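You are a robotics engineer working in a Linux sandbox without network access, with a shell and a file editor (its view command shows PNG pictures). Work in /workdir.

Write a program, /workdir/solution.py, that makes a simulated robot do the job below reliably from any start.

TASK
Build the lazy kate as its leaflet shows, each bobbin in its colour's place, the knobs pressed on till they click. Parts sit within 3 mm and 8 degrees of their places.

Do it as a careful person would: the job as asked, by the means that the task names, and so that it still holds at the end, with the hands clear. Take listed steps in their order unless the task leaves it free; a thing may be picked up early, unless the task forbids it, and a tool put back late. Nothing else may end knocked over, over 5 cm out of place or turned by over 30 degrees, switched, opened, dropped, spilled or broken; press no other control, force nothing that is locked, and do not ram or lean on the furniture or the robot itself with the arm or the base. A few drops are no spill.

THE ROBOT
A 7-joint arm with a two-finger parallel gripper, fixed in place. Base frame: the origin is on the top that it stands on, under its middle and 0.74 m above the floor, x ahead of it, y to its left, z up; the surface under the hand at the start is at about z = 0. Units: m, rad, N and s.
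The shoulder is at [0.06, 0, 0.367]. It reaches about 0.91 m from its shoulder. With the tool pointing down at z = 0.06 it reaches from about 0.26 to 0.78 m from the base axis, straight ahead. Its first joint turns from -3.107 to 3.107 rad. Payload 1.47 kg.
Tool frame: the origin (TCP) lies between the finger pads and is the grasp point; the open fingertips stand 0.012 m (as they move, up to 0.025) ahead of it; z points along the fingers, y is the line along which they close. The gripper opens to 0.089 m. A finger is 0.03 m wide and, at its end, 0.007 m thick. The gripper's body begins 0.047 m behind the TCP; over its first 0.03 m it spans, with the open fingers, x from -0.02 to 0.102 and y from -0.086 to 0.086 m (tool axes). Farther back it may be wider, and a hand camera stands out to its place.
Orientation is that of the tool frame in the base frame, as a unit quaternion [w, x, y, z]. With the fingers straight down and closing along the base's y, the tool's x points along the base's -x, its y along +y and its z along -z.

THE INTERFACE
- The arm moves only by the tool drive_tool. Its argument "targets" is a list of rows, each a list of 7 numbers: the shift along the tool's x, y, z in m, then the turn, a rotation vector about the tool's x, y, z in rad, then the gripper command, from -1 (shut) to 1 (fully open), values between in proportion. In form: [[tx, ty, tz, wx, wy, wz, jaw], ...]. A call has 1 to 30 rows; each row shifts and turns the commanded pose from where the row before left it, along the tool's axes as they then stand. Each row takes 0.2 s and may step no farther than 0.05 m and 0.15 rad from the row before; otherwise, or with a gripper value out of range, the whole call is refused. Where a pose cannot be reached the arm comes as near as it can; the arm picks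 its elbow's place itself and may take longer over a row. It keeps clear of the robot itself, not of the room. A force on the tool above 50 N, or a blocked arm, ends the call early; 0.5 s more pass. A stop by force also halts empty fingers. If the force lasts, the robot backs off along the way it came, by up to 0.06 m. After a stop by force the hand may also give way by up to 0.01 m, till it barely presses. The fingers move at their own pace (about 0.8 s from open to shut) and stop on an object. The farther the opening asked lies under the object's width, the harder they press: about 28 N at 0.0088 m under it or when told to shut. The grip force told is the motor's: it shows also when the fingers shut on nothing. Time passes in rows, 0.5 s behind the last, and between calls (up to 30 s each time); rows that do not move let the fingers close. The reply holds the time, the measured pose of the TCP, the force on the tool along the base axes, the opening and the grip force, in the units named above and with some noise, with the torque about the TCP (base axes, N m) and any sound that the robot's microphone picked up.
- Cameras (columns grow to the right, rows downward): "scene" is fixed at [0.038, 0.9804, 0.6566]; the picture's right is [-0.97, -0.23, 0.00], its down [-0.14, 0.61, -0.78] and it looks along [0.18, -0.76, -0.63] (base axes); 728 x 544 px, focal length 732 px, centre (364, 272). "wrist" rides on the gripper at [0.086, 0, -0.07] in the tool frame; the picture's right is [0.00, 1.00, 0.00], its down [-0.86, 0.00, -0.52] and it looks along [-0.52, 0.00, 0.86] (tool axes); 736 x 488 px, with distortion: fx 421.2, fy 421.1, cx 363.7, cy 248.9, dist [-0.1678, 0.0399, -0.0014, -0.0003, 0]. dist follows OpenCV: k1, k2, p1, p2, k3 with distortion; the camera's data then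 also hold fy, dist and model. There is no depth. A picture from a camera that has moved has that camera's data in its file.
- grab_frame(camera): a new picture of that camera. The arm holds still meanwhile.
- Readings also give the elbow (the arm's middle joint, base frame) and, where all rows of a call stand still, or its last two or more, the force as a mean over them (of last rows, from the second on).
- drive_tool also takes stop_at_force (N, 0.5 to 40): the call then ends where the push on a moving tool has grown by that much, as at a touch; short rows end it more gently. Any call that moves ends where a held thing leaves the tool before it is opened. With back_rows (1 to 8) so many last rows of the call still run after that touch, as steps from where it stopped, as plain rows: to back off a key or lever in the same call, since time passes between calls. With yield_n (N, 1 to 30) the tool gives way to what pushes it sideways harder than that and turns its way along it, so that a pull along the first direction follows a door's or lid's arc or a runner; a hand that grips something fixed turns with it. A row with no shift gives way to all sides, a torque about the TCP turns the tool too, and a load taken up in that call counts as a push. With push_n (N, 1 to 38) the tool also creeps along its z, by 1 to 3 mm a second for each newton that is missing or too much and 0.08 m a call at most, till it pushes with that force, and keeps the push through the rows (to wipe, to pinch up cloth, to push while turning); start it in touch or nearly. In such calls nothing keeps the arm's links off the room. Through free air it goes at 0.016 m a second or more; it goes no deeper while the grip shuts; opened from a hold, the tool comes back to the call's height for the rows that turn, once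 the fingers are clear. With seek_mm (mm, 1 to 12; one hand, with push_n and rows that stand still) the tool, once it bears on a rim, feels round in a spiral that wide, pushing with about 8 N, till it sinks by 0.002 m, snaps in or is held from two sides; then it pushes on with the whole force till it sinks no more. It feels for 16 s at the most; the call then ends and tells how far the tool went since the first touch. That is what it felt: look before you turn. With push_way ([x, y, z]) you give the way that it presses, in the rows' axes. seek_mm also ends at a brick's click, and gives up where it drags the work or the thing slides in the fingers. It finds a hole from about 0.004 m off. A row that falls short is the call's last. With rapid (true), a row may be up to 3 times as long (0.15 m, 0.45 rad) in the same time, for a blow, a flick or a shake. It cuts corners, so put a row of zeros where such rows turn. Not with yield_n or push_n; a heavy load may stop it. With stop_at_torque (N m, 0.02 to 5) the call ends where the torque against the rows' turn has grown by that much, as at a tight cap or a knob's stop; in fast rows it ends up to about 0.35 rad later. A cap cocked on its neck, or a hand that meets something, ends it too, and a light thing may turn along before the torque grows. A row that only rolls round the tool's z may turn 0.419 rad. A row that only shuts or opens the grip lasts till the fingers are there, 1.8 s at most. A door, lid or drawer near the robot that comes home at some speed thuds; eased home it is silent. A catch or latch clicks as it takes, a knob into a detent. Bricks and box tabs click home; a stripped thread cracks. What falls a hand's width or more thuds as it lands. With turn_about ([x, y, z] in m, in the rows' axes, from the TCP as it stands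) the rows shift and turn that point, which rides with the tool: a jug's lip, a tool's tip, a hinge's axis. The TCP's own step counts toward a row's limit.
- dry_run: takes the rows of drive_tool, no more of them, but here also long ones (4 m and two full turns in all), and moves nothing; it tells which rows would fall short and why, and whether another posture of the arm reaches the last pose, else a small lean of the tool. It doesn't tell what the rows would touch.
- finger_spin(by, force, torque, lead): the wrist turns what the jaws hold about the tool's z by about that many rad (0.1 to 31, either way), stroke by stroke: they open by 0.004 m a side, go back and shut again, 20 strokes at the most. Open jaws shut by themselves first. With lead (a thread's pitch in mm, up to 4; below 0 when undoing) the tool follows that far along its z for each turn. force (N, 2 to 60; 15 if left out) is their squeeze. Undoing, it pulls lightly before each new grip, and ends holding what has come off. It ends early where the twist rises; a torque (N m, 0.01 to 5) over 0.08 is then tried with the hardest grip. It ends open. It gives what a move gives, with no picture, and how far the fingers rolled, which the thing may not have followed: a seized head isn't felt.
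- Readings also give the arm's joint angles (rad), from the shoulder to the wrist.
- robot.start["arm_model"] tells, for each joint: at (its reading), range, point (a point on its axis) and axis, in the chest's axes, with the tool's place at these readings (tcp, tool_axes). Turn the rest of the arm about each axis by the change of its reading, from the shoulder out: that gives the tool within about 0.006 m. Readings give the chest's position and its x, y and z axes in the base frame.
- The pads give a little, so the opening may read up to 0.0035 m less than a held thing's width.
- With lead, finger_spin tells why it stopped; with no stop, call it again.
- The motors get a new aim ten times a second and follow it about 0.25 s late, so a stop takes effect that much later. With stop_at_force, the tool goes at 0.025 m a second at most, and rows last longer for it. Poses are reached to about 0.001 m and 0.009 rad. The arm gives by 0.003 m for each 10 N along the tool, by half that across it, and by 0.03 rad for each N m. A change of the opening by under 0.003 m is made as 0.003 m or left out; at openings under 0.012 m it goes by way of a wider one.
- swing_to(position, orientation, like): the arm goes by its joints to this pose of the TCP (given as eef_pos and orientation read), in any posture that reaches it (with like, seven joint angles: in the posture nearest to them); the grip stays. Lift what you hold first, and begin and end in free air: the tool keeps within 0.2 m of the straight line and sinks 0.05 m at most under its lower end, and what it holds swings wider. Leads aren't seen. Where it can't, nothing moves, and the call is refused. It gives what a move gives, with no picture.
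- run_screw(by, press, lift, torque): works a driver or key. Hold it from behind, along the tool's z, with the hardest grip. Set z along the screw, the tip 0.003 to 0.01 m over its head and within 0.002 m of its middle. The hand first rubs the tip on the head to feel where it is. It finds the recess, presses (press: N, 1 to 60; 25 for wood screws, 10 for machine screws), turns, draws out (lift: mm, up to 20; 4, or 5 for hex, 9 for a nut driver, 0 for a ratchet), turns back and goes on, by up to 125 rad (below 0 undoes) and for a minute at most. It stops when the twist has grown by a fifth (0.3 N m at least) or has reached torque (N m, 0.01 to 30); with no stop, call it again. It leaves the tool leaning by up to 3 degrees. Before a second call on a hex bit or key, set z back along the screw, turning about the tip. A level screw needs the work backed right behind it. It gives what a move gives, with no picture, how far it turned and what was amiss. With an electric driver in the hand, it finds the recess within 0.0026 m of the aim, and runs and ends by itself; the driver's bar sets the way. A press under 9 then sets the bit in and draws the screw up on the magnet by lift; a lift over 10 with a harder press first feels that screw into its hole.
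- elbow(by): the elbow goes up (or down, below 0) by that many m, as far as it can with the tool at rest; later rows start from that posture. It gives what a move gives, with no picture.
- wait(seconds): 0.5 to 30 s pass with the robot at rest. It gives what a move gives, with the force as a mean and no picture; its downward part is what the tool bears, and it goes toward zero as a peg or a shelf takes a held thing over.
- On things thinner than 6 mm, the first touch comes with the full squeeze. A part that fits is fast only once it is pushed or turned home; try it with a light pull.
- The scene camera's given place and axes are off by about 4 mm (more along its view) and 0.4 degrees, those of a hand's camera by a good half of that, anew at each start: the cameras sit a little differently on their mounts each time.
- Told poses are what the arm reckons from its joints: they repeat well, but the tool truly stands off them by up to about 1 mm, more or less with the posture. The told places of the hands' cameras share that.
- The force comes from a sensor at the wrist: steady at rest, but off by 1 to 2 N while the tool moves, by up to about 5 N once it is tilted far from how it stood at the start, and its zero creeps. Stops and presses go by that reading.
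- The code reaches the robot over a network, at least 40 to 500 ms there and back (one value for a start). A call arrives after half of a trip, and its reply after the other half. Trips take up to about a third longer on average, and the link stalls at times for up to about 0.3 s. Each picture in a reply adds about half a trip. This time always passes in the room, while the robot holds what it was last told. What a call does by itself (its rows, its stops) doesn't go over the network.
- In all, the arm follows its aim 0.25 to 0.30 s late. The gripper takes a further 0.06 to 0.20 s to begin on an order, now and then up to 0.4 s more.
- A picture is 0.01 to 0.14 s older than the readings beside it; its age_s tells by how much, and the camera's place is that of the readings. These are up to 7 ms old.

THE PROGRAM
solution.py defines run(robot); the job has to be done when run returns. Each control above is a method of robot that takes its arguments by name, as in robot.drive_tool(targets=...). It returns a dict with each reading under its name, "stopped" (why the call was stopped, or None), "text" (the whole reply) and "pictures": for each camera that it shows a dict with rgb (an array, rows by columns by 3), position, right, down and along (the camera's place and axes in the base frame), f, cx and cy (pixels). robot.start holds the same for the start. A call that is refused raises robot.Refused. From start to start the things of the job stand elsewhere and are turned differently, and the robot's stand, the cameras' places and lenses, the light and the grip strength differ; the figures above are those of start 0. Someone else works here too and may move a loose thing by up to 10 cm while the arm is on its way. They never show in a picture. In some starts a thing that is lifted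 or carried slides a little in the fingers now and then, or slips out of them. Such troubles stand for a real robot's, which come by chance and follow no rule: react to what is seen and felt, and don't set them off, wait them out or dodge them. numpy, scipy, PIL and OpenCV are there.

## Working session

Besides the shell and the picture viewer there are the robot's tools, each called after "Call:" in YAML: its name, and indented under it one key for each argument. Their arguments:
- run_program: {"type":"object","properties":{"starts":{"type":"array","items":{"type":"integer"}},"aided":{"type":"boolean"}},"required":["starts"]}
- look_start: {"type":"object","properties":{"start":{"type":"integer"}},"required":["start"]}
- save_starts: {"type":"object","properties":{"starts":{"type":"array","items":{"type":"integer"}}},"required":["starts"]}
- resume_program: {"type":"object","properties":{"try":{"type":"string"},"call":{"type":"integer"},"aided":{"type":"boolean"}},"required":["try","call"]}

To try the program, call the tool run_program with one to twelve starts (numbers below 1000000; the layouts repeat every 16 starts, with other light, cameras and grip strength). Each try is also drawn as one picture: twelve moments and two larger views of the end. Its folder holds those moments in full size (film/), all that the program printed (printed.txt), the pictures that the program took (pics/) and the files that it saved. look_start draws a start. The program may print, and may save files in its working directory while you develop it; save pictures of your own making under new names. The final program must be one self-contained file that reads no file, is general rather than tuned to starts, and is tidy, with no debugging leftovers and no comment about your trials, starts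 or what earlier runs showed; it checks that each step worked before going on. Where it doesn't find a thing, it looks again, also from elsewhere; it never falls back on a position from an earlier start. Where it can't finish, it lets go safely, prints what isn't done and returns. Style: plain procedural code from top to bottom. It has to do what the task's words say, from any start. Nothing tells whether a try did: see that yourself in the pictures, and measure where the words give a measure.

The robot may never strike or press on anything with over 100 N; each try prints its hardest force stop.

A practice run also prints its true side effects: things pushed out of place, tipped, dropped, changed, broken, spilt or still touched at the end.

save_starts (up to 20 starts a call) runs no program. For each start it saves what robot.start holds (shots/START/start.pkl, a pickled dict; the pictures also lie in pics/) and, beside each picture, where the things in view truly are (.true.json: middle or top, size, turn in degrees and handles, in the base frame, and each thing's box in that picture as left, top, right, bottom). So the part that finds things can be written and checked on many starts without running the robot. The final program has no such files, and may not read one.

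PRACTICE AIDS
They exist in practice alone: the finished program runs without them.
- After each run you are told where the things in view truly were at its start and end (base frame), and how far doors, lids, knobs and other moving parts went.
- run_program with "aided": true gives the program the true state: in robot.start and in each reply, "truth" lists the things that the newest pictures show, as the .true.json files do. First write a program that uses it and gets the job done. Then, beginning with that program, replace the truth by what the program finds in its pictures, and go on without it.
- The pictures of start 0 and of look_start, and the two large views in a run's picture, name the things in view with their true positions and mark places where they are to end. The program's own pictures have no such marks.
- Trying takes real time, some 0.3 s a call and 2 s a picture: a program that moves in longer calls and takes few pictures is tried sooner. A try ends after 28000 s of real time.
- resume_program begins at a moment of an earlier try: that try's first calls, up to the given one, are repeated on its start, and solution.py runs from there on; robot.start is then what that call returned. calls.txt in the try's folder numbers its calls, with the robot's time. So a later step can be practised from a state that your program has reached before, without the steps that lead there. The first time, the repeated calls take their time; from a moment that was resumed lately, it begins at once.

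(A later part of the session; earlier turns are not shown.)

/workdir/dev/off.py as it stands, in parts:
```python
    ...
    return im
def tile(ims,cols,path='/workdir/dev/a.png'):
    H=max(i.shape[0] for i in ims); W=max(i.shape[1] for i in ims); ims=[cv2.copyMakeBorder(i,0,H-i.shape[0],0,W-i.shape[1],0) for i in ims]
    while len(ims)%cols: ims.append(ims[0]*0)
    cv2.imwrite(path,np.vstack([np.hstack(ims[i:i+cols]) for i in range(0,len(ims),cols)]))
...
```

Call:
run_program:
  starts: [225,226,227,230,231,232,233,234]

```text
start 225: the program ran to its end; ended at 806 s after 417 calls; force stops 0; side effects: none; picture: runs/036_start225/film.png
truly, at the start (base frame, m): kate base middle [0.278, 0.098, 0.017], turned -90.0 degrees; bobbin rod middle [0.364, -0.139, 0.087], turned -89.0 degrees; leather brake disc middle [0.284, -0.139, 0.01], turned -89.0 degrees; plying bobbin middle [0.354, 0.386, 0.056], turned -112.0 degrees; bobbin rod middle [0.365, -0.209, 0.087], turned -89.0 degrees; leather brake disc middle [0.285, -0.211, 0.01], turned -89.0 degrees; plying bobbin middle [0.284, 0.519, 0.056], turned 165.0 degrees; bobbin rod middle [0.367, -0.279, 0.087], turned -89.0 degrees; leather brake disc middle [0.31, -0.277, 0.01], turned 63.0 degrees; plying bobbin middle [0.175, 0.379, 0.056], turned 93.0 degrees; yarn guide middle [0.352, 0.505, 0.068], turned -93.0 degrees; rod knob middle [0.209, -0.148, 0.019], turned -89.0 degrees; rod knob middle [0.223, -0.201, 0.019], turned -14.0 degrees; rod knob middle [0.2, -0.264, 0.019], turned -165.0 degrees; lazy kate tray middle [0.274, 0.447, 0.015], turned -93.0 degrees
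truly, at the end (base frame, m): kate base middle [0.278, 0.098, 0.017], turned -90.0 degrees; plying bobbin middle [0.296, 0.194, 0.1], turned -125.0 degrees; leather brake disc middle [0.296, 0.194, 0.046], turned -2.0 degrees; plying bobbin middle [0.295, 0.099, 0.1], turned 135.0 degrees; plying bobbin middle [0.297, 0.003, 0.1], turned 17.0 degrees; yarn guide middle [0.235, 0.098, 0.072], turned -90.0 degrees; rod knob middle [0.297, 0.003, 0.167], turned -43.0 degrees; rod knob middle [0.296, 0.194, 0.167], turned 77.0 degrees; rod knob middle [0.296, 0.099, 0.167], turned -120.0 degrees; lazy kate leaflet middle [0.542, 0.073, 0.133], turned -93.0 degrees
The lazy kate is built.

start 226: the program ran to its end; ended at 716 s after 405 calls; force stops 0; side effects: none; picture: runs/036_start226/film.png
truly, at the start (base frame, m): kate base middle [0.291, -0.076, 0.017], turned -131.0 degrees; bobbin rod middle [0.193, -0.337, 0.087], turned -134.0 degrees; leather brake disc middle [0.137, -0.28, 0.01], turned -134.0 degrees; plying bobbin middle [0.557, 0.033, 0.056], turned 168.0 degrees; bobbin rod middle [0.144, -0.387, 0.087], turned -134.0 degrees; leather brake disc middle [0.087, -0.332, 0.01], turned -134.0 degrees; plying bobbin middle [0.546, 0.183, 0.056], turned -135.0 degrees; bobbin rod middle [0.095, -0.438, 0.087], turned -134.0 degrees; leather brake disc middle [0.036, -0.383, 0.01], turned -134.0 degrees; plying bobbin middle [0.501, 0.125, 0.056], turned -135.0 degrees; yarn guide middle [0.636, 0.103, 0.068], turned -135.0 degrees; rod knob middle [0.078, -0.233, 0.019], turned -134.0 degrees; rod knob middle [0.033, -0.28, 0.019], turned -134.0 degrees; rod knob middle [0.019, -0.323, 0.019], turned -42.0 degrees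; lazy kate leaflet middle [0.509, -0.271, 0.133], turned -137.0 degrees; lazy kate tray middle [0.087, -0.332, 0.016], turned -134.0 degrees
truly, at the end (base frame, m): kate base middle [0.291, -0.076, 0.017], turned -131.0 degrees; plying bobbin middle [0.368, -0.017, 0.1], turned 170.0 degrees; leather brake disc middle [0.368, -0.017, 0.046], turned -43.0 degrees; plying bobbin middle [0.305, -0.087, 0.1], turned -176.0 degrees; plying bobbin middle [0.242, -0.159, 0.1], turned 169.0 degrees; yarn guide middle [0.259, -0.048, 0.072], turned -131.0 degrees; rod knob middle [0.368, -0.016, 0.167], turned -40.0 degrees; rod knob middle [0.305, -0.088, 0.167], turned -55.0 degrees; rod knob middle [0.243, -0.16, 0.167], turned 3.0 degrees; lazy kate leaflet middle [0.509, -0.271, 0.133], turned -137.0 degrees; lazy kate tray middle [0.539, 0.112, 0.015], turned -135.0 degrees
The lazy kate is built.

start 227: the program ran to its end; ended at 699 s after 397 calls; force stops 0; side effects: none; picture: runs/036_start227/film.png
truly, at the start (base frame, m): kate base middle [0.277, 0.2, 0.017], turned -91.0 degrees; bobbin rod middle [0.376, -0.06, 0.087], turned -103.0 degrees; leather brake disc middle [0.299, -0.04, 0.01], turned -103.0 degrees; plying bobbin middle [0.36, 0.453, 0.056], turned -75.0 degrees; bobbin rod middle [0.36, -0.128, 0.087], turned -103.0 degrees; leather brake disc middle [0.181, -0.145, 0.01], turned -180.0 degrees; plying bobbin middle [0.259, 0.602, 0.056], turned 49.0 degrees; bobbin rod middle [0.343, -0.196, 0.087], turned -103.0 degrees; leather brake disc middle [0.258, -0.157, 0.01], turned -134.0 degrees; plying bobbin middle [0.259, 0.483, 0.056], turned -31.0 degrees; yarn guide middle [0.365, 0.586, 0.068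], turned -88.0 degrees; rod knob middle [0.235, -0.067, 0.019], turned 103.0 degrees; rod knob middle [0.189, -0.221, 0.013], turned 100.0 degrees; rod knob middle [0.182, -0.088, 0.019], turned 100.0 degrees; lazy kate leaflet middle [0.547, 0.21, 0.133], turned -90.0 degrees; lazy kate tray middle [0.282, -0.11, 0.016], turned -103.0 degrees
truly, at the end (base frame, m): kate base middle [0.277, 0.2, 0.017], turned -91.0 degrees; plying bobbin middle [0.297, 0.294, 0.1], turned -92.0 degrees; plying bobbin middle [0.295, 0.199, 0.1], turned 19.0 degrees; plying bobbin middle [0.293, 0.105, 0.1], turned -77.0 degrees; yarn guide middle [0.234, 0.201, 0.072], turned -92.0 degrees; rod knob middle [0.297, 0.294, 0.167], turned 163.0 degrees; rod knob middle [0.295, 0.199, 0.167], turned -111.0 degrees; rod knob middle [0.293, 0.105, 0.167], turned 158.0 degrees; lazy kate leaflet middle [0.547, 0.21, 0.133], turned -90.0 degrees
The lazy kate is built.

start 230: the program ran to its end; ended at 1006 s after 425 calls; force stops 0; side effects: none; picture: runs/036_start230/film.png
truly, at the start (base frame, m): kate base middle [0.282, 0.002, 0.017], turned -83.0 degrees; bobbin rod middle [0.344, -0.22, 0.087], turned -90.0 degrees; leather brake disc middle [0.295, -0.203, 0.01], turned 14.0 degrees; plying bobbin middle [0.384, 0.341, 0.056], turned -174.0 degrees; bobbin rod middle [0.345, -0.29, 0.087], turned -90.0 degrees; leather brake disc middle [0.275, -0.282, 0.01], turned -169.0 degrees; plying bobbin middle [0.301, 0.39, 0.056], turned -104.0 degrees; bobbin rod middle [0.345, -0.36, 0.087], turned -90.0 degrees; leather brake disc middle [0.265, -0.362, 0.01], turned -90.0 degrees; plying bobbin middle [0.224, 0.298, 0.056], turned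 -151.0 degrees; yarn guide middle [0.389, 0.423, 0.068], turned -92.0 degrees; rod knob middle [0.21, -0.239, 0.019], turned -72.0 degrees; rod knob middle [0.186, -0.31, 0.019], turned 38.0 degrees; rod knob middle [0.186, -0.37, 0.019], turned -123.0 degrees; lazy kate tray middle [0.312, 0.364, 0.015], turned -92.0 degrees; lazy kate leaflet middle [0.547, -0.001, 0.133], turned -88.0 degrees
truly, at the end (base frame, m): kate base middle [0.282, 0.002, 0.017], turned -83.0 degrees; plying bobbin middle [0.288, 0.099, 0.1], turned 161.0 degrees; plying bobbin middle [0.299, 0.005, 0.1], turned -157.0 degrees; plying bobbin middle [0.312, -0.089, 0.1], turned 127.0 degrees; yarn guide middle [0.239, -0.004, 0.072], turned -83.0 degrees; rod knob middle [0.287, 0.099, 0.167], turned 10.0 degrees; rod knob middle [0.3, 0.005, 0.167], turned 120.0 degrees; rod knob middle [0.312, -0.09, 0.167], turned -55.0 degrees; lazy kate leaflet middle [0.547, -0.001, 0.133], turned -88.0 degrees
Trouble: the fingers missed a disc.
The lazy kate is built.

start 231: the program ran to its end; ended at 730 s after 406 calls; force stops 0; side effects: none; picture: runs/036_start231/film.png
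truly, at the start (base frame, m): kate base middle [0.225, 0.109, 0.017], turned -94.0 degrees; bobbin rod middle [0.322, -0.155, 0.087], turned -93.0 degrees; leather brake disc middle [0.242, -0.148, 0.01], turned -93.0 degrees; plying bobbin middle [0.285, 0.403, 0.056], turned 93.0 degrees; bobbin rod middle [0.317, -0.224, 0.087], turned -93.0 degrees; leather brake disc middle [0.238, -0.22, 0.01], turned -93.0 degrees; plying bobbin middle [0.265, 0.486, 0.056], turned -43.0 degrees; bobbin rod middle [0.313, -0.294, 0.087], turned -93.0 degrees; plying bobbin middle [0.18, 0.363, 0.056], turned -90.0 degrees; yarn guide middle [0.326, 0.475, 0.068], turned -90.0 degrees; rod knob middle [0.394, -0.236, 0.013], turned 112.0 degrees; lazy kate leaflet middle [0.498, 0.118, 0.133], turned -89.0 degrees; lazy kate tray middle [0.25, 0.413, 0.015], turned -90.0 degrees
truly, at the end (base frame, m): kate base middle [0.225, 0.109, 0.017], turned -94.0 degrees; plying bobbin middle [0.25, 0.202, 0.1], turned 73.0 degrees; plying bobbin middle [0.242, 0.107, 0.1], turned -62.0 degrees; plying bobbin middle [0.235, 0.013, 0.1], turned -154.0 degrees; yarn guide middle [0.182, 0.112, 0.072], turned -94.0 degrees; rod knob middle [0.25, 0.203, 0.167], turned 41.0 degrees; rod knob middle [0.243, 0.108, 0.167], turned 152.0 degrees; rod knob middle [0.236, 0.013, 0.167], turned -104.0 degrees; lazy kate leaflet middle [0.498, 0.118, 0.133], turned -89.0 degrees; lazy kate tray middle [0.25, 0.413, 0.015], turned -90.0 degrees
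The lazy kate is built.

start 232: the program ran to its end; ended at 736 s after 399 calls; force stops 0; side effects: none; picture: runs/036_start232/film.png
truly, at the start (base frame, m): kate base middle [0.282, 0.112, 0.017], turned -88.0 degrees; bobbin rod middle [0.382, -0.12, 0.087], turned -90.0 degrees; leather brake disc middle [0.302, -0.118, 0.01], turned -90.0 degrees; plying bobbin middle [0.319, 0.424, 0.056], turned -168.0 degrees; bobbin rod middle [0.382, -0.19, 0.087], turned -90.0 degrees; leather brake disc middle [0.302, -0.19, 0.01], turned -90.0 degrees; plying bobbin middle [0.223, 0.484, 0.056], turned -156.0 degrees; bobbin rod middle [0.382, -0.26, 0.087], turned -90.0 degrees; leather brake disc middle [0.302, -0.262, 0.01], turned -90.0 degrees; plying bobbin middle [0.207, 0.394, 0.056], turned -89.0 degrees; yarn guide middle [0.35, 0.509, 0.068], turned -89.0 degrees; rod knob middle [0.227, -0.125, 0.019], turned -90.0 degrees; rod knob middle [0.2, -0.207, 0.019], turned 52.0 degrees; rod knob middle [0.25, -0.259, 0.019], turned 82.0 degrees; lazy kate tray middle [0.276, 0.446, 0.015], turned -89.0 degrees
truly, at the end (base frame, m): kate base middle [0.282, 0.112, 0.017], turned -88.0 degrees; leather brake disc middle [0.301, 0.113, 0.046], turned 18.0 degrees; plying bobbin middle [0.297, 0.208, 0.1], turned -179.0 degrees; bobbin rod middle [0.297, 0.208, 0.089], turned -9.0 degrees; leather brake disc middle [0.297, 0.208, 0.046], turned 3.0 degrees; plying bobbin middle [0.3, 0.113, 0.1], turned 163.0 degrees; plying bobbin middle [0.303, 0.018, 0.1], turned -162.0 degrees; yarn guide middle [0.24, 0.111, 0.072], turned -88.0 degrees; rod knob middle [0.301, 0.113, 0.167], turned -27.0 degrees; rod knob middle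 [0.304, 0.018, 0.167], turned 55.0 degrees; rod knob middle [0.297, 0.208, 0.167], turned -167.0 degrees; lazy kate leaflet middle [0.539, 0.158, 0.133], turned -92.0 degrees
The lazy kate is built.

start 233: the program ran to its end; ended at 799 s after 407 calls; force stops 0; side effects: none; picture: runs/036_start233/film.png
truly, at the start (base frame, m): kate base middle [0.426, 0.027, 0.017], turned -139.0 degrees; leather brake disc middle [0.27, -0.156, 0.01], turned -139.0 degrees; plying bobbin middle [0.598, 0.156, 0.056], turned 55.0 degrees; bobbin rod middle [0.268, -0.264, 0.087], turned -139.0 degrees; leather brake disc middle [0.211, -0.189, 0.01], turned -18.0 degrees; plying bobbin middle [0.661, 0.275, 0.056], turned 139.0 degrees; bobbin rod middle [0.215, -0.31, 0.087], turned -139.0 degrees; leather brake disc middle [0.181, -0.272, 0.01], turned -116.0 degrees; plying bobbin middle [0.549, 0.25, 0.056], turned -136.0 degrees; yarn guide middle [0.73, 0.224, 0.068], turned -136.0 degrees; rod knob middle [0.148, -0.144, 0.019], turned -175.0 degrees; rod knob middle [0.081, -0.244, 0.013], turned 118.0 degrees; lazy kate tray middle [0.633, 0.235, 0.015], turned -136.0 degrees; lazy kate leaflet middle [0.638, -0.114, 0.133], turned -136.0 degrees
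truly, at the end (base frame, m): kate base middle [0.426, 0.027, 0.017], turned -139.0 degrees; plying bobbin middle [0.509, 0.076, 0.1], turned 51.0 degrees; plying bobbin middle [0.438, 0.013, 0.1], turned 106.0 degrees; plying bobbin middle [0.366, -0.05, 0.1], turned -170.0 degrees; yarn guide middle [0.398, 0.059, 0.072], turned -140.0 degrees; rod knob middle [0.438, 0.013, 0.167], turned -132.0 degrees; rod knob middle [0.51, 0.076, 0.167], turned -95.0 degrees; rod knob middle [0.367, -0.05, 0.167], turned 80.0 degrees; lazy kate leaflet middle [0.638, -0.114, 0.133], turned -136.0 degrees
The lazy kate is built.

start 234: the program ran to its end; ended at 759 s after 384 calls; force stops 0; side effects: none; picture: runs/036_start234/film.png
truly, at the start (base frame, m): kate base middle [0.283, 0.014, 0.017], turned -93.0 degrees; bobbin rod middle [0.382, -0.22, 0.087], turned -90.0 degrees; leather brake disc middle [0.302, -0.218, 0.01], turned -90.0 degrees; plying bobbin middle [0.36, 0.268, 0.056], turned 135.0 degrees; bobbin rod middle [0.382, -0.29, 0.087], turned -90.0 degrees; leather brake disc middle [0.302, -0.29, 0.01], turned -90.0 degrees; plying bobbin middle [0.306, 0.379, 0.056], turned 68.0 degrees; bobbin rod middle [0.382, -0.36, 0.087], turned -90.0 degrees; leather brake disc middle [0.302, -0.362, 0.01], turned -90.0 degrees; plying bobbin middle [0.24, 0.252, 0.056], turned 112.0 degrees; yarn guide middle [0.378, 0.388, 0.068], turned -93.0 degrees; rod knob middle [0.238, -0.249, 0.019], turned -90.0 degrees; rod knob middle [0.255, -0.292, 0.019], turned -93.0 degrees; rod knob middle [0.203, -0.388, 0.019], turned 88.0 degrees; lazy kate leaflet middle [0.547, 0.01, 0.133], turned -90.0 degrees; lazy kate tray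 middle [0.302, -0.29, 0.016], turned -90.0 degrees
truly, at the end (base frame, m): kate base middle [0.283, 0.014, 0.017], turned -93.0 degrees; plying bobbin middle [0.307, 0.107, 0.1], turned 116.0 degrees; plying bobbin middle [0.301, 0.013, 0.1], turned 5.0 degrees; plying bobbin middle [0.295, -0.082, 0.1], turned 29.0 degrees; yarn guide middle [0.24, 0.017, 0.072], turned -93.0 degrees; rod knob middle [0.301, 0.013, 0.167], turned -33.0 degrees; rod knob middle [0.307, 0.107, 0.167], turned -6.0 degrees; rod knob middle [0.295, -0.082, 0.167], turned 71.0 degrees; lazy kate leaflet middle [0.547, 0.01, 0.133], turned -90.0 degrees
The lazy kate is built.
```

```bash
cd /workdir; cmp solution.py /tmp/solution_036.py && echo same; ls runs | grep 036; ls runs/036_start230/film; cat runs/036_*/printed.txt
```

```text
same
036_start225
036_start226
036_start227
036_start230
036_start231
036_start232
036_start233
036_start234
00_0s.png
01_31s.png
02_94s.png
03_130s.png
04_165s.png
05_210s.png
06_292s.png
07_368s.png
08_495s.png
09_630s.png
10_869s.png
11_1006s.png
The lazy kate is built.
The lazy kate is built.
The lazy kate is built.
Trouble: the fingers missed a disc.
The lazy kate is built.
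The lazy kate is built.
The lazy kate is built.
The lazy kate is built.
The lazy kate is built.
```

```bash
cd /workdir; cat > dev/ends.py <<'E'
import sys,glob,cv2,numpy as np
ims=[]
for d in sorted(glob.glob(f'/workdir/runs/{sys.argv[1]}_start*')):
    im=cv2.imread(sorted(glob.glob(d+'/film/*.png'))[-1]); im=cv2.resize(im,(480,int(480*im.shape[0]/im.shape[1])),interpolation=cv2.INTER_AREA)
    cv2.putText(im,d.split('start')[1],(5,25),0,.8,(0,255,255),2); ims.append(im)
while len(ims)%4: ims.append(ims[0]*0)
cv2.imwrite('/workdir/dev/a.png',np.vstack([np.hstack(ims[i:i+4]) for i in range(0,len(ims),4)]))
E
python3 dev/ends.py 036
```

```text
(no output)
```

View /workdir/dev/a.png

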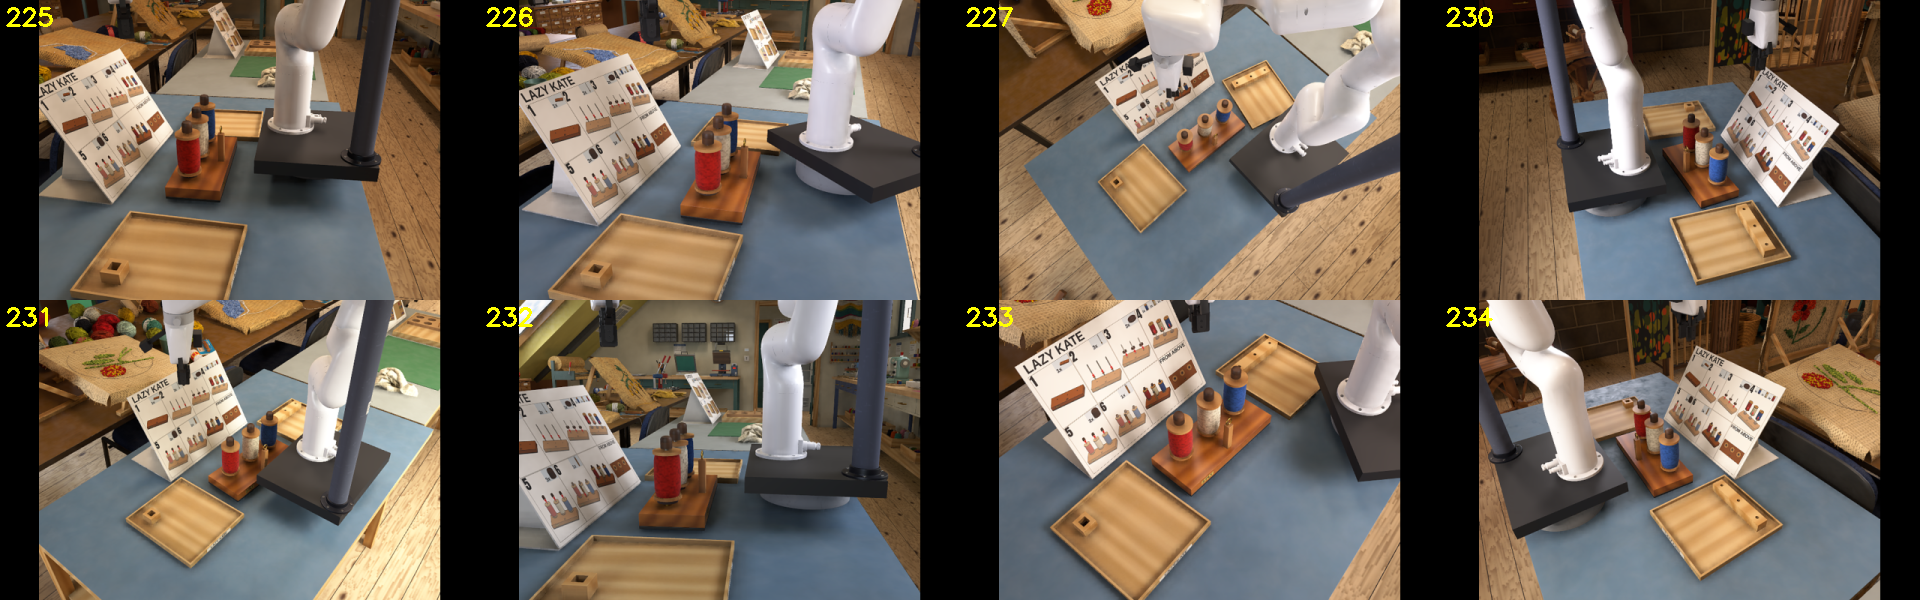

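Call:
run_program:
  starts: [224,228,229,235,236,237,238,239]

```text
start 224: the program ran to its end; ended at 788 s after 381 calls; force stops 0; side effects: none; picture: runs/037_start224/film.png
truly, at the start (base frame, m): kate base middle [0.273, 0.214, 0.017], turned -99.0 degrees; bobbin rod middle [0.383, -0.024, 0.087], turned -90.0 degrees; leather brake disc middle [0.286, -0.032, 0.01], turned 82.0 degrees; plying bobbin middle [0.374, 0.497, 0.056], turned 43.0 degrees; bobbin rod middle [0.383, -0.094, 0.087], turned -90.0 degrees; leather brake disc middle [0.223, -0.093, 0.01], turned -88.0 degrees; plying bobbin middle [0.192, 0.581, 0.056], turned -93.0 degrees; bobbin rod middle [0.383, -0.164, 0.087], turned -90.0 degrees; leather brake disc middle [0.303, -0.166, 0.01], turned -90.0 degrees; plying bobbin middle [0.188, 0.484, 0.056], turned -68.0 degrees; yarn guide middle [0.337, 0.609, 0.068], turned -78.0 degrees; rod knob middle [0.228, -0.029, 0.019], turned -90.0 degrees; rod knob middle [0.224, -0.155, 0.019], turned 70.0 degrees; rod knob middle [0.16, -0.213, 0.013], turned -91.0 degrees; lazy kate tray middle [0.276, 0.533, 0.015], turned -78.0 degrees
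truly, at the end (base frame, m): kate base middle [0.273, 0.214, 0.017], turned -99.0 degrees; plying bobbin middle [0.304, 0.305, 0.1], turned 36.0 degrees; plying bobbin middle [0.29, 0.211, 0.1], turned -131.0 degrees; plying bobbin middle [0.275, 0.117, 0.1], turned -121.0 degrees; yarn guide middle [0.23, 0.22, 0.072], turned -99.0 degrees; rod knob middle [0.276, 0.117, 0.167], turned -55.0 degrees; rod knob middle [0.305, 0.305, 0.167], turned 167.0 degrees; rod knob middle [0.29, 0.211, 0.167], turned 96.0 degrees; lazy kate leaflet middle [0.554, 0.222, 0.133], turned -91.0 degrees
The lazy kate is built.

start 228: the program ran to its end; ended at 782 s after 396 calls; force stops 0; side effects: none; picture: runs/037_start228/film.png
truly, at the start (base frame, m): kate base middle [0.321, -0.075, 0.017], turned -132.0 degrees; bobbin rod middle [0.213, -0.316, 0.087], turned -134.0 degrees; leather brake disc middle [0.158, -0.259, 0.01], turned -134.0 degrees; plying bobbin middle [0.552, 0.084, 0.056], turned -23.0 degrees; bobbin rod middle [0.164, -0.366, 0.087], turned -134.0 degrees; leather brake disc middle [0.107, -0.31, 0.01], turned -134.0 degrees; plying bobbin middle [0.58, 0.194, 0.056], turned -69.0 degrees; bobbin rod middle [0.115, -0.416, 0.087], turned -134.0 degrees; leather brake disc middle [0.061, -0.373, 0.01], turned -68.0 degrees; plying bobbin middle [0.461, 0.183, 0.056], turned -54.0 degrees; yarn guide middle [0.642, 0.12, 0.068], turned -140.0 degrees; rod knob middle [0.021, -0.244, 0.019], turned 146.0 degrees; rod knob middle [0.292, -0.295, 0.013], turned 62.0 degrees; lazy kate tray middle [0.546, 0.138, 0.015], turned -140.0 degrees; lazy kate leaflet middle [0.502, -0.277, 0.133], turned -136.0 degrees
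truly, at the end (base frame, m): kate base middle [0.321, -0.075, 0.017], turned -132.0 degrees; plying bobbin middle [0.397, -0.017, 0.1], turned -37.0 degrees; plying bobbin middle [0.333, -0.088, 0.1], turned -96.0 degrees; plying bobbin middle [0.269, -0.157, 0.1], turned -126.0 degrees; yarn guide middle [0.288, -0.046, 0.072], turned -132.0 degrees; rod knob middle [0.397, -0.017, 0.167], turned -165.0 degrees; rod knob middle [0.27, -0.158, 0.167], turned -164.0 degrees; rod knob middle [0.334, -0.087, 0.167], turned 154.0 degrees; lazy kate leaflet middle [0.502, -0.277, 0.133], turned -136.0 degrees; lazy kate tray middle [0.546, 0.138, 0.015], turned -140.0 degrees
The lazy kate is built.

start 229: the program ran to its end; ended at 866 s after 416 calls; force stops 0; side effects: none; picture: runs/037_start229/film.png
truly, at the start (base frame, m): kate base middle [0.289, 0.021, 0.017], turned -87.0 degrees; bobbin rod middle [0.382, -0.22, 0.087], turned -90.0 degrees; leather brake disc middle [0.302, -0.218, 0.01], turned -90.0 degrees; plying bobbin middle [0.383, 0.253, 0.056], turned -86.0 degrees; bobbin rod middle [0.382, -0.29, 0.087], turned -90.0 degrees; leather brake disc middle [0.302, -0.29, 0.01], turned -90.0 degrees; plying bobbin middle [0.261, 0.389, 0.056], turned -177.0 degrees; bobbin rod middle [0.382, -0.36, 0.087], turned -90.0 degrees; leather brake disc middle [0.302, -0.362, 0.01], turned -90.0 degrees; plying bobbin middle [0.243, 0.229, 0.056], turned 9.0 degrees; yarn guide middle [0.377, 0.372, 0.068], turned -90.0 degrees; rod knob middle [0.227, -0.225, 0.019], turned -90.0 degrees; rod knob middle [0.209, -0.31, 0.019], turned -119.0 degrees; rod knob middle [0.242, -0.386, 0.019], turned -113.0 degrees; lazy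 kate leaflet middle [0.553, 0.052, 0.133], turned -90.0 degrees; lazy kate tray middle [0.302, 0.31, 0.015], turned -90.0 degrees
truly, at the end (base frame, m): kate base middle [0.289, 0.02, 0.017], turned -87.0 degrees; plying bobbin middle [0.302, 0.116, 0.1], turned -98.0 degrees; plying bobbin middle [0.307, 0.021, 0.1], turned 127.0 degrees; plying bobbin middle [0.312, -0.074, 0.1], turned -53.0 degrees; yarn guide middle [0.246, 0.018, 0.072], turned -87.0 degrees; rod knob middle [0.302, 0.116, 0.167], turned 4.0 degrees; rod knob middle [0.307, 0.021, 0.167], turned -101.0 degrees; rod knob middle [0.313, -0.074, 0.167], turned -72.0 degrees; lazy kate leaflet middle [0.553, 0.052, 0.133], turned -90.0 degrees
The lazy kate is built.

start 235: the program ran to its end; ended at 719 s after 388 calls; force stops 0; side effects: none; picture: runs/037_start235/film.png
truly, at the start (base frame, m): kate base middle [0.3, -0.095, 0.017], turned -133.0 degrees; bobbin rod middle [0.179, -0.3, 0.087], turned -133.0 degrees; leather brake disc middle [0.122, -0.244, 0.01], turned -133.0 degrees; plying bobbin middle [0.589, 0.043, 0.056], turned 73.0 degrees; bobbin rod middle [0.132, -0.352, 0.087], turned -133.0 degrees; leather brake disc middle [0.079, -0.319, 0.01], turned 57.0 degrees; plying bobbin middle [0.551, 0.193, 0.056], turned 40.0 degrees; bobbin rod middle [0.084, -0.403, 0.087], turned -133.0 degrees; leather brake disc middle [0.024, -0.35, 0.01], turned -133.0 degrees; plying bobbin middle [0.489, 0.125, 0.056], turned -145.0 degrees; yarn guide middle [0.636, 0.103, 0.068], turned -135.0 degrees; rod knob middle [0.062, -0.198, 0.019], turned -133.0 degrees; rod knob middle [0.018, -0.246, 0.019], turned -133.0 degrees; rod knob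 middle [-0.025, -0.277, 0.019], turned -105.0 degrees; lazy kate leaflet middle [0.497, -0.275, 0.133], turned -135.0 degrees; lazy kate tray middle [0.073, -0.297, 0.016], turned -133.0 degrees
truly, at the end (base frame, m): kate base middle [0.3, -0.095, 0.017], turned -133.0 degrees; plying bobbin middle [0.377, -0.038, 0.1], turned 62.0 degrees; plying bobbin middle [0.312, -0.107, 0.1], turned -3.0 degrees; plying bobbin middle [0.248, -0.177, 0.1], turned 157.0 degrees; yarn guide middle [0.268, -0.066, 0.072], turned -132.0 degrees; rod knob middle [0.249, -0.177, 0.167], turned -86.0 degrees; rod knob middle [0.313, -0.107, 0.167], turned -55.0 degrees; rod knob middle [0.377, -0.037, 0.167], turned 18.0 degrees; lazy kate leaflet middle [0.497, -0.275, 0.133], turned -135.0 degrees; lazy kate tray middle [0.539, 0.112, 0.015], turned -135.0 degrees
The lazy kate is built.

start 236: the program ran to its end; ended at 776 s after 370 calls; force stops 0; side effects: none; picture: runs/037_start236/film.png
truly, at the start (base frame, m): kate base middle [0.292, 0.313, 0.017], turned -95.0 degrees; bobbin rod middle [0.383, 0.077, 0.087], turned -89.0 degrees; leather brake disc middle [0.303, 0.078, 0.01], turned -89.0 degrees; plying bobbin middle [0.305, 0.554, 0.056], turned 56.0 degrees; bobbin rod middle [0.384, 0.007, 0.087], turned -89.0 degrees; leather brake disc middle [0.304, 0.006, 0.01], turned -89.0 degrees; plying bobbin middle [0.284, 0.664, 0.056], turned 167.0 degrees; bobbin rod middle [0.385, -0.063, 0.087], turned -89.0 degrees; leather brake disc middle [0.305, -0.066, 0.01], turned -89.0 degrees; plying bobbin middle [0.198, 0.655, 0.056], turned 93.0 degrees; yarn guide middle [0.367, 0.675, 0.068], turned -90.0 degrees;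 rod knob middle [0.244, 0.044, 0.019], turned 98.0 degrees; rod knob middle [0.24, 0.003, 0.019], turned 78.0 degrees; rod knob middle [0.209, -0.047, 0.019], turned 27.0 degrees; lazy kate leaflet middle [0.547, 0.31, 0.133], turned -90.0 degrees; lazy kate tray middle [0.304, 0.006, 0.016], turned -89.0 degrees
truly, at the end (base frame, m): kate base middle [0.292, 0.313, 0.017], turned -95.0 degrees; plying bobbin middle [0.319, 0.406, 0.1], turned 51.0 degrees; plying bobbin middle [0.309, 0.311, 0.1], turned 160.0 degrees; plying bobbin middle [0.301, 0.216, 0.1], turned 55.0 degrees; yarn guide middle [0.249, 0.317, 0.072], turned -95.0 degrees; rod knob middle [0.319, 0.406, 0.167], turned 108.0 degrees; rod knob middle [0.31, 0.311, 0.167], turned 131.0 degrees; rod knob middle [0.301, 0.217, 0.167], turned 81.0 degrees; lazy kate leaflet middle [0.547, 0.31, 0.133], turned -90.0 degrees
The lazy kate is built.

start 237: the program ran to its end; ended at 814 s after 445 calls; force stops 0; side effects: none; picture: runs/037_start237/film.png
truly, at the start (base frame, m): kate base middle [0.479, 0.08, 0.017], turned -138.0 degrees; bobbin rod middle [0.381, -0.131, 0.087], turned -136.0 degrees; leather brake disc middle [0.353, -0.087, 0.01], turned -124.0 degrees; plying bobbin middle [0.698, 0.191, 0.056], turned -67.0 degrees; bobbin rod middle [0.331, -0.18, 0.087], turned -136.0 degrees; leather brake disc middle [0.287, -0.149, 0.01], turned 128.0 degrees; plying bobbin middle [0.723, 0.359, 0.056], turned -135.0 degrees; bobbin rod middle [0.28, -0.228, 0.087], turned -136.0 degrees; leather brake disc middle [0.223, -0.172, 0.01], turned -136.0 degrees; plying bobbin middle [0.66, 0.302, 0.056], turned -101.0 degrees; yarn guide middle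 [0.812, 0.28, 0.068], turned -135.0 degrees; rod knob middle [0.161, -0.138, 0.019], turned -175.0 degrees; rod knob middle [0.236, -0.065, 0.019], turned 55.0 degrees; rod knob middle [0.197, -0.093, 0.019], turned -166.0 degrees; lazy kate leaflet middle [0.696, -0.085, 0.133], turned -134.0 degrees; lazy kate tray middle [0.275, -0.122, 0.016], turned -136.0 degrees
truly, at the end (base frame, m): kate base middle [0.479, 0.08, 0.017], turned -138.0 degrees; plying bobbin middle [0.561, 0.131, 0.1], turned -68.0 degrees; plying bobbin middle [0.491, 0.066, 0.1], turned -153.0 degrees; plying bobbin middle [0.42, 0.003, 0.1], turned -134.0 degrees; yarn guide middle [0.45, 0.111, 0.072], turned -138.0 degrees; rod knob middle [0.421, 0.002, 0.167], turned -148.0 degrees; rod knob middle [0.561, 0.13, 0.167], turned 69.0 degrees; rod knob middle [0.491, 0.066, 0.167], turned -125.0 degrees; lazy kate leaflet middle [0.696, -0.085, 0.133], turned -134.0 degrees
The lazy kate is built.

start 238: the program ran to its end; ended at 728 s after 370 calls; force stops 0; side effects: none; picture: runs/037_start238/film.png
truly, at the start (base frame, m): kate base middle [0.337, -0.047, 0.017], turned -125.0 degrees; bobbin rod middle [0.245, -0.292, 0.087], turned -135.0 degrees; leather brake disc middle [0.19, -0.234, 0.01], turned -135.0 degrees; plying bobbin middle [0.603, 0.142, 0.056], turned 16.0 degrees; bobbin rod middle [0.196, -0.342, 0.087], turned -135.0 degrees; leather brake disc middle [0.149, -0.295, 0.01], turned 64.0 degrees; plying bobbin middle [0.561, 0.283, 0.056], turned 160.0 degrees; bobbin rod middle [0.147, -0.391, 0.087], turned -135.0 degrees; leather brake disc middle [0.089, -0.336, 0.01], turned -135.0 degrees; plying bobbin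 middle [0.505, 0.199, 0.056], turned 126.0 degrees; yarn guide middle [0.675, 0.171, 0.068], turned -131.0 degrees; rod knob middle [0.132, -0.186, 0.019], turned -135.0 degrees; rod knob middle [0.003, -0.214, 0.013], turned -17.0 degrees; rod knob middle [0.073, -0.268, 0.019], turned 105.0 degrees; lazy kate leaflet middle [0.545, -0.239, 0.133], turned -134.0 degrees; lazy kate tray middle [0.578, 0.174, 0.015], turned -131.0 degrees
truly, at the end (base frame, m): kate base middle [0.337, -0.047, 0.017], turned -125.0 degrees; plying bobbin middle [0.405, 0.02, 0.1], turned 11.0 degrees; plying bobbin middle [0.351, -0.057, 0.1], turned 126.0 degrees; plying bobbin middle [0.297, -0.135, 0.1], turned 62.0 degrees; yarn guide middle [0.302, -0.022, 0.072], turned -125.0 degrees; rod knob middle [0.352, -0.058, 0.167], turned -64.0 degrees; rod knob middle [0.297, -0.135, 0.167], turned 9.0 degrees; rod knob middle [0.406, 0.02, 0.167], turned -155.0 degrees; lazy kate leaflet middle [0.545, -0.239, 0.133], turned -134.0 degrees; lazy kate tray middle [0.578, 0.174, 0.015], turned -131.0 degrees
The lazy kate is built.

start 239: the program ran to its end; ended at 855 s after 413 calls; force stops 0; side effects: none; picture: runs/037_start239/film.png
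truly, at the start (base frame, m): kate base middle [0.267, -0.001, 0.017], turned -94.0 degrees; bobbin rod middle [0.354, -0.222, 0.087], turned -90.0 degrees; leather brake disc middle [0.274, -0.22, 0.01], turned -90.0 degrees; plying bobbin middle [0.378, 0.32, 0.056], turned 80.0 degrees; bobbin rod middle [0.353, -0.292, 0.087], turned -90.0 degrees; leather brake disc middle [0.273, -0.292, 0.01], turned -90.0 degrees; plying bobbin middle [0.263, 0.397, 0.056], turned -161.0 degrees; bobbin rod middle [0.353, -0.362, 0.087], turned -90.0 degrees; leather brake disc middle [0.273, -0.364, 0.01], turned -90.0 degrees; yarn guide middle [0.352, 0.396, 0.068], turned -86.0 degrees; rod knob middle [0.199, -0.226, 0.019], turned -90.0 degrees; rod knob middle [0.214, -0.378, 0.019], turned 110.0 degrees; rod knob middle [0.189, -0.341, 0.019], turned 126.0 degrees; lazy kate leaflet middle [0.55, 0.014, 0.133], turned -91.0 degrees; lazy kate tray middle [0.273, -0.292, 0.016], turned -90.0 degrees
truly, at the end (base frame, m): kate base middle [0.267, -0.001, 0.017], turned -94.0 degrees; plying bobbin middle [0.29, 0.093, 0.1], turned 62.0 degrees; plying bobbin middle [0.284, -0.002, 0.1], turned 149.0 degrees; plying bobbin middle [0.279, -0.097, 0.1], turned 24.0 degrees; yarn guide middle [0.224, 0.002, 0.072], turned -93.0 degrees; rod knob middle [0.291, 0.093, 0.167], turned -3.0 degrees; rod knob middle [0.279, -0.097, 0.167], turned -179.0 degrees; rod knob middle [0.285, -0.002, 0.167], turned 165.0 degrees; lazy kate leaflet middle [0.55, 0.014, 0.133], turned -91.0 degrees
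Trouble: a bobbin is not where it was.
The lazy kate is built.
```

```bash
cd /workdir; python3 dev/ends.py 037; cmp solution.py /tmp/solution_036.py && echo same; cmp solution.py runs/037_start239/solution.py && echo same_as_run; python3 dev/lint.py; grep -n -i -E "log\(|open\(|pickle|truth|start [0-9]" solution.py
```

```text
same
same_as_run
unused top: ['run']
arm never read set() never set set()
world never read set() never set set()
620:    logs = np.log(image + 25)
```

View /workdir/dev/a.png

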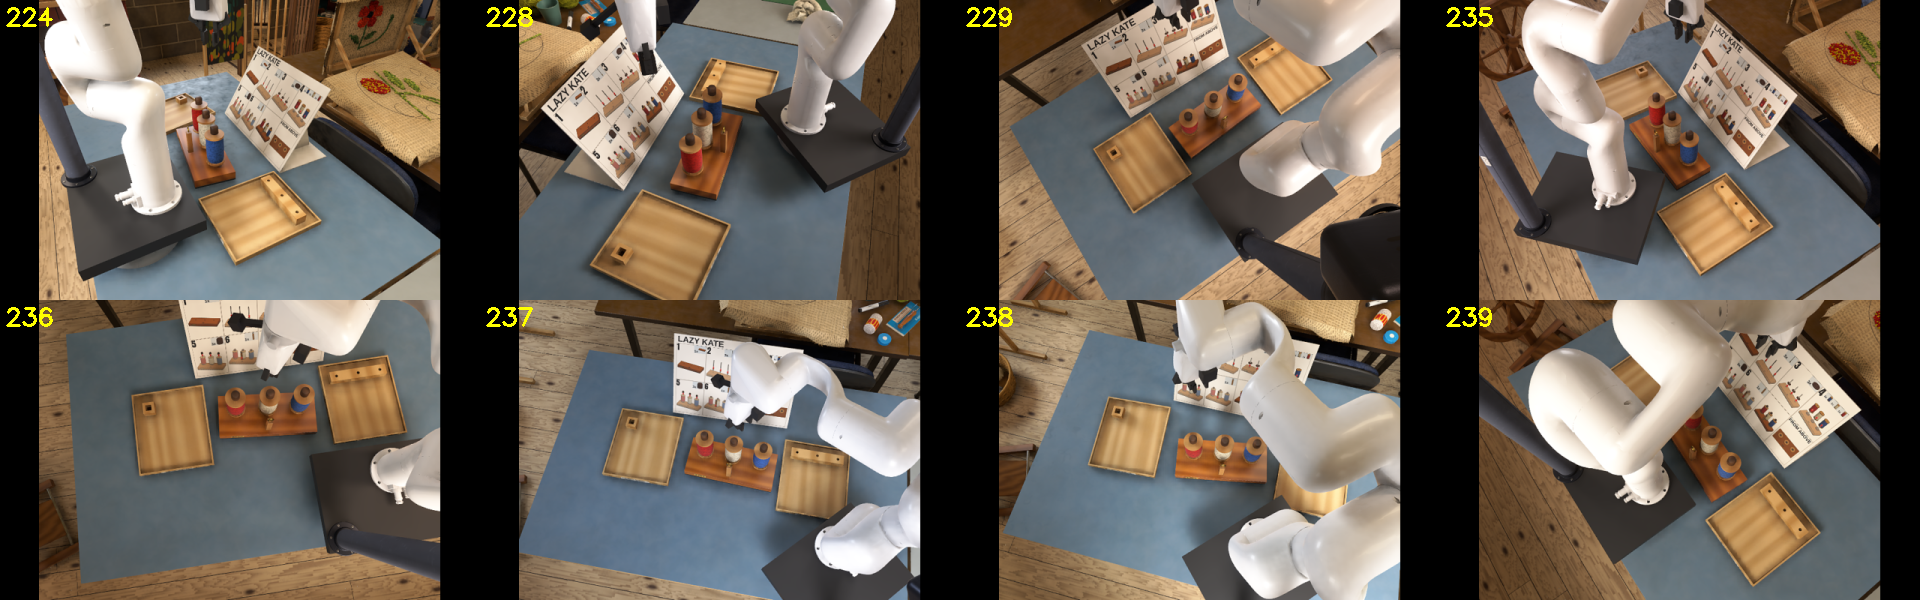

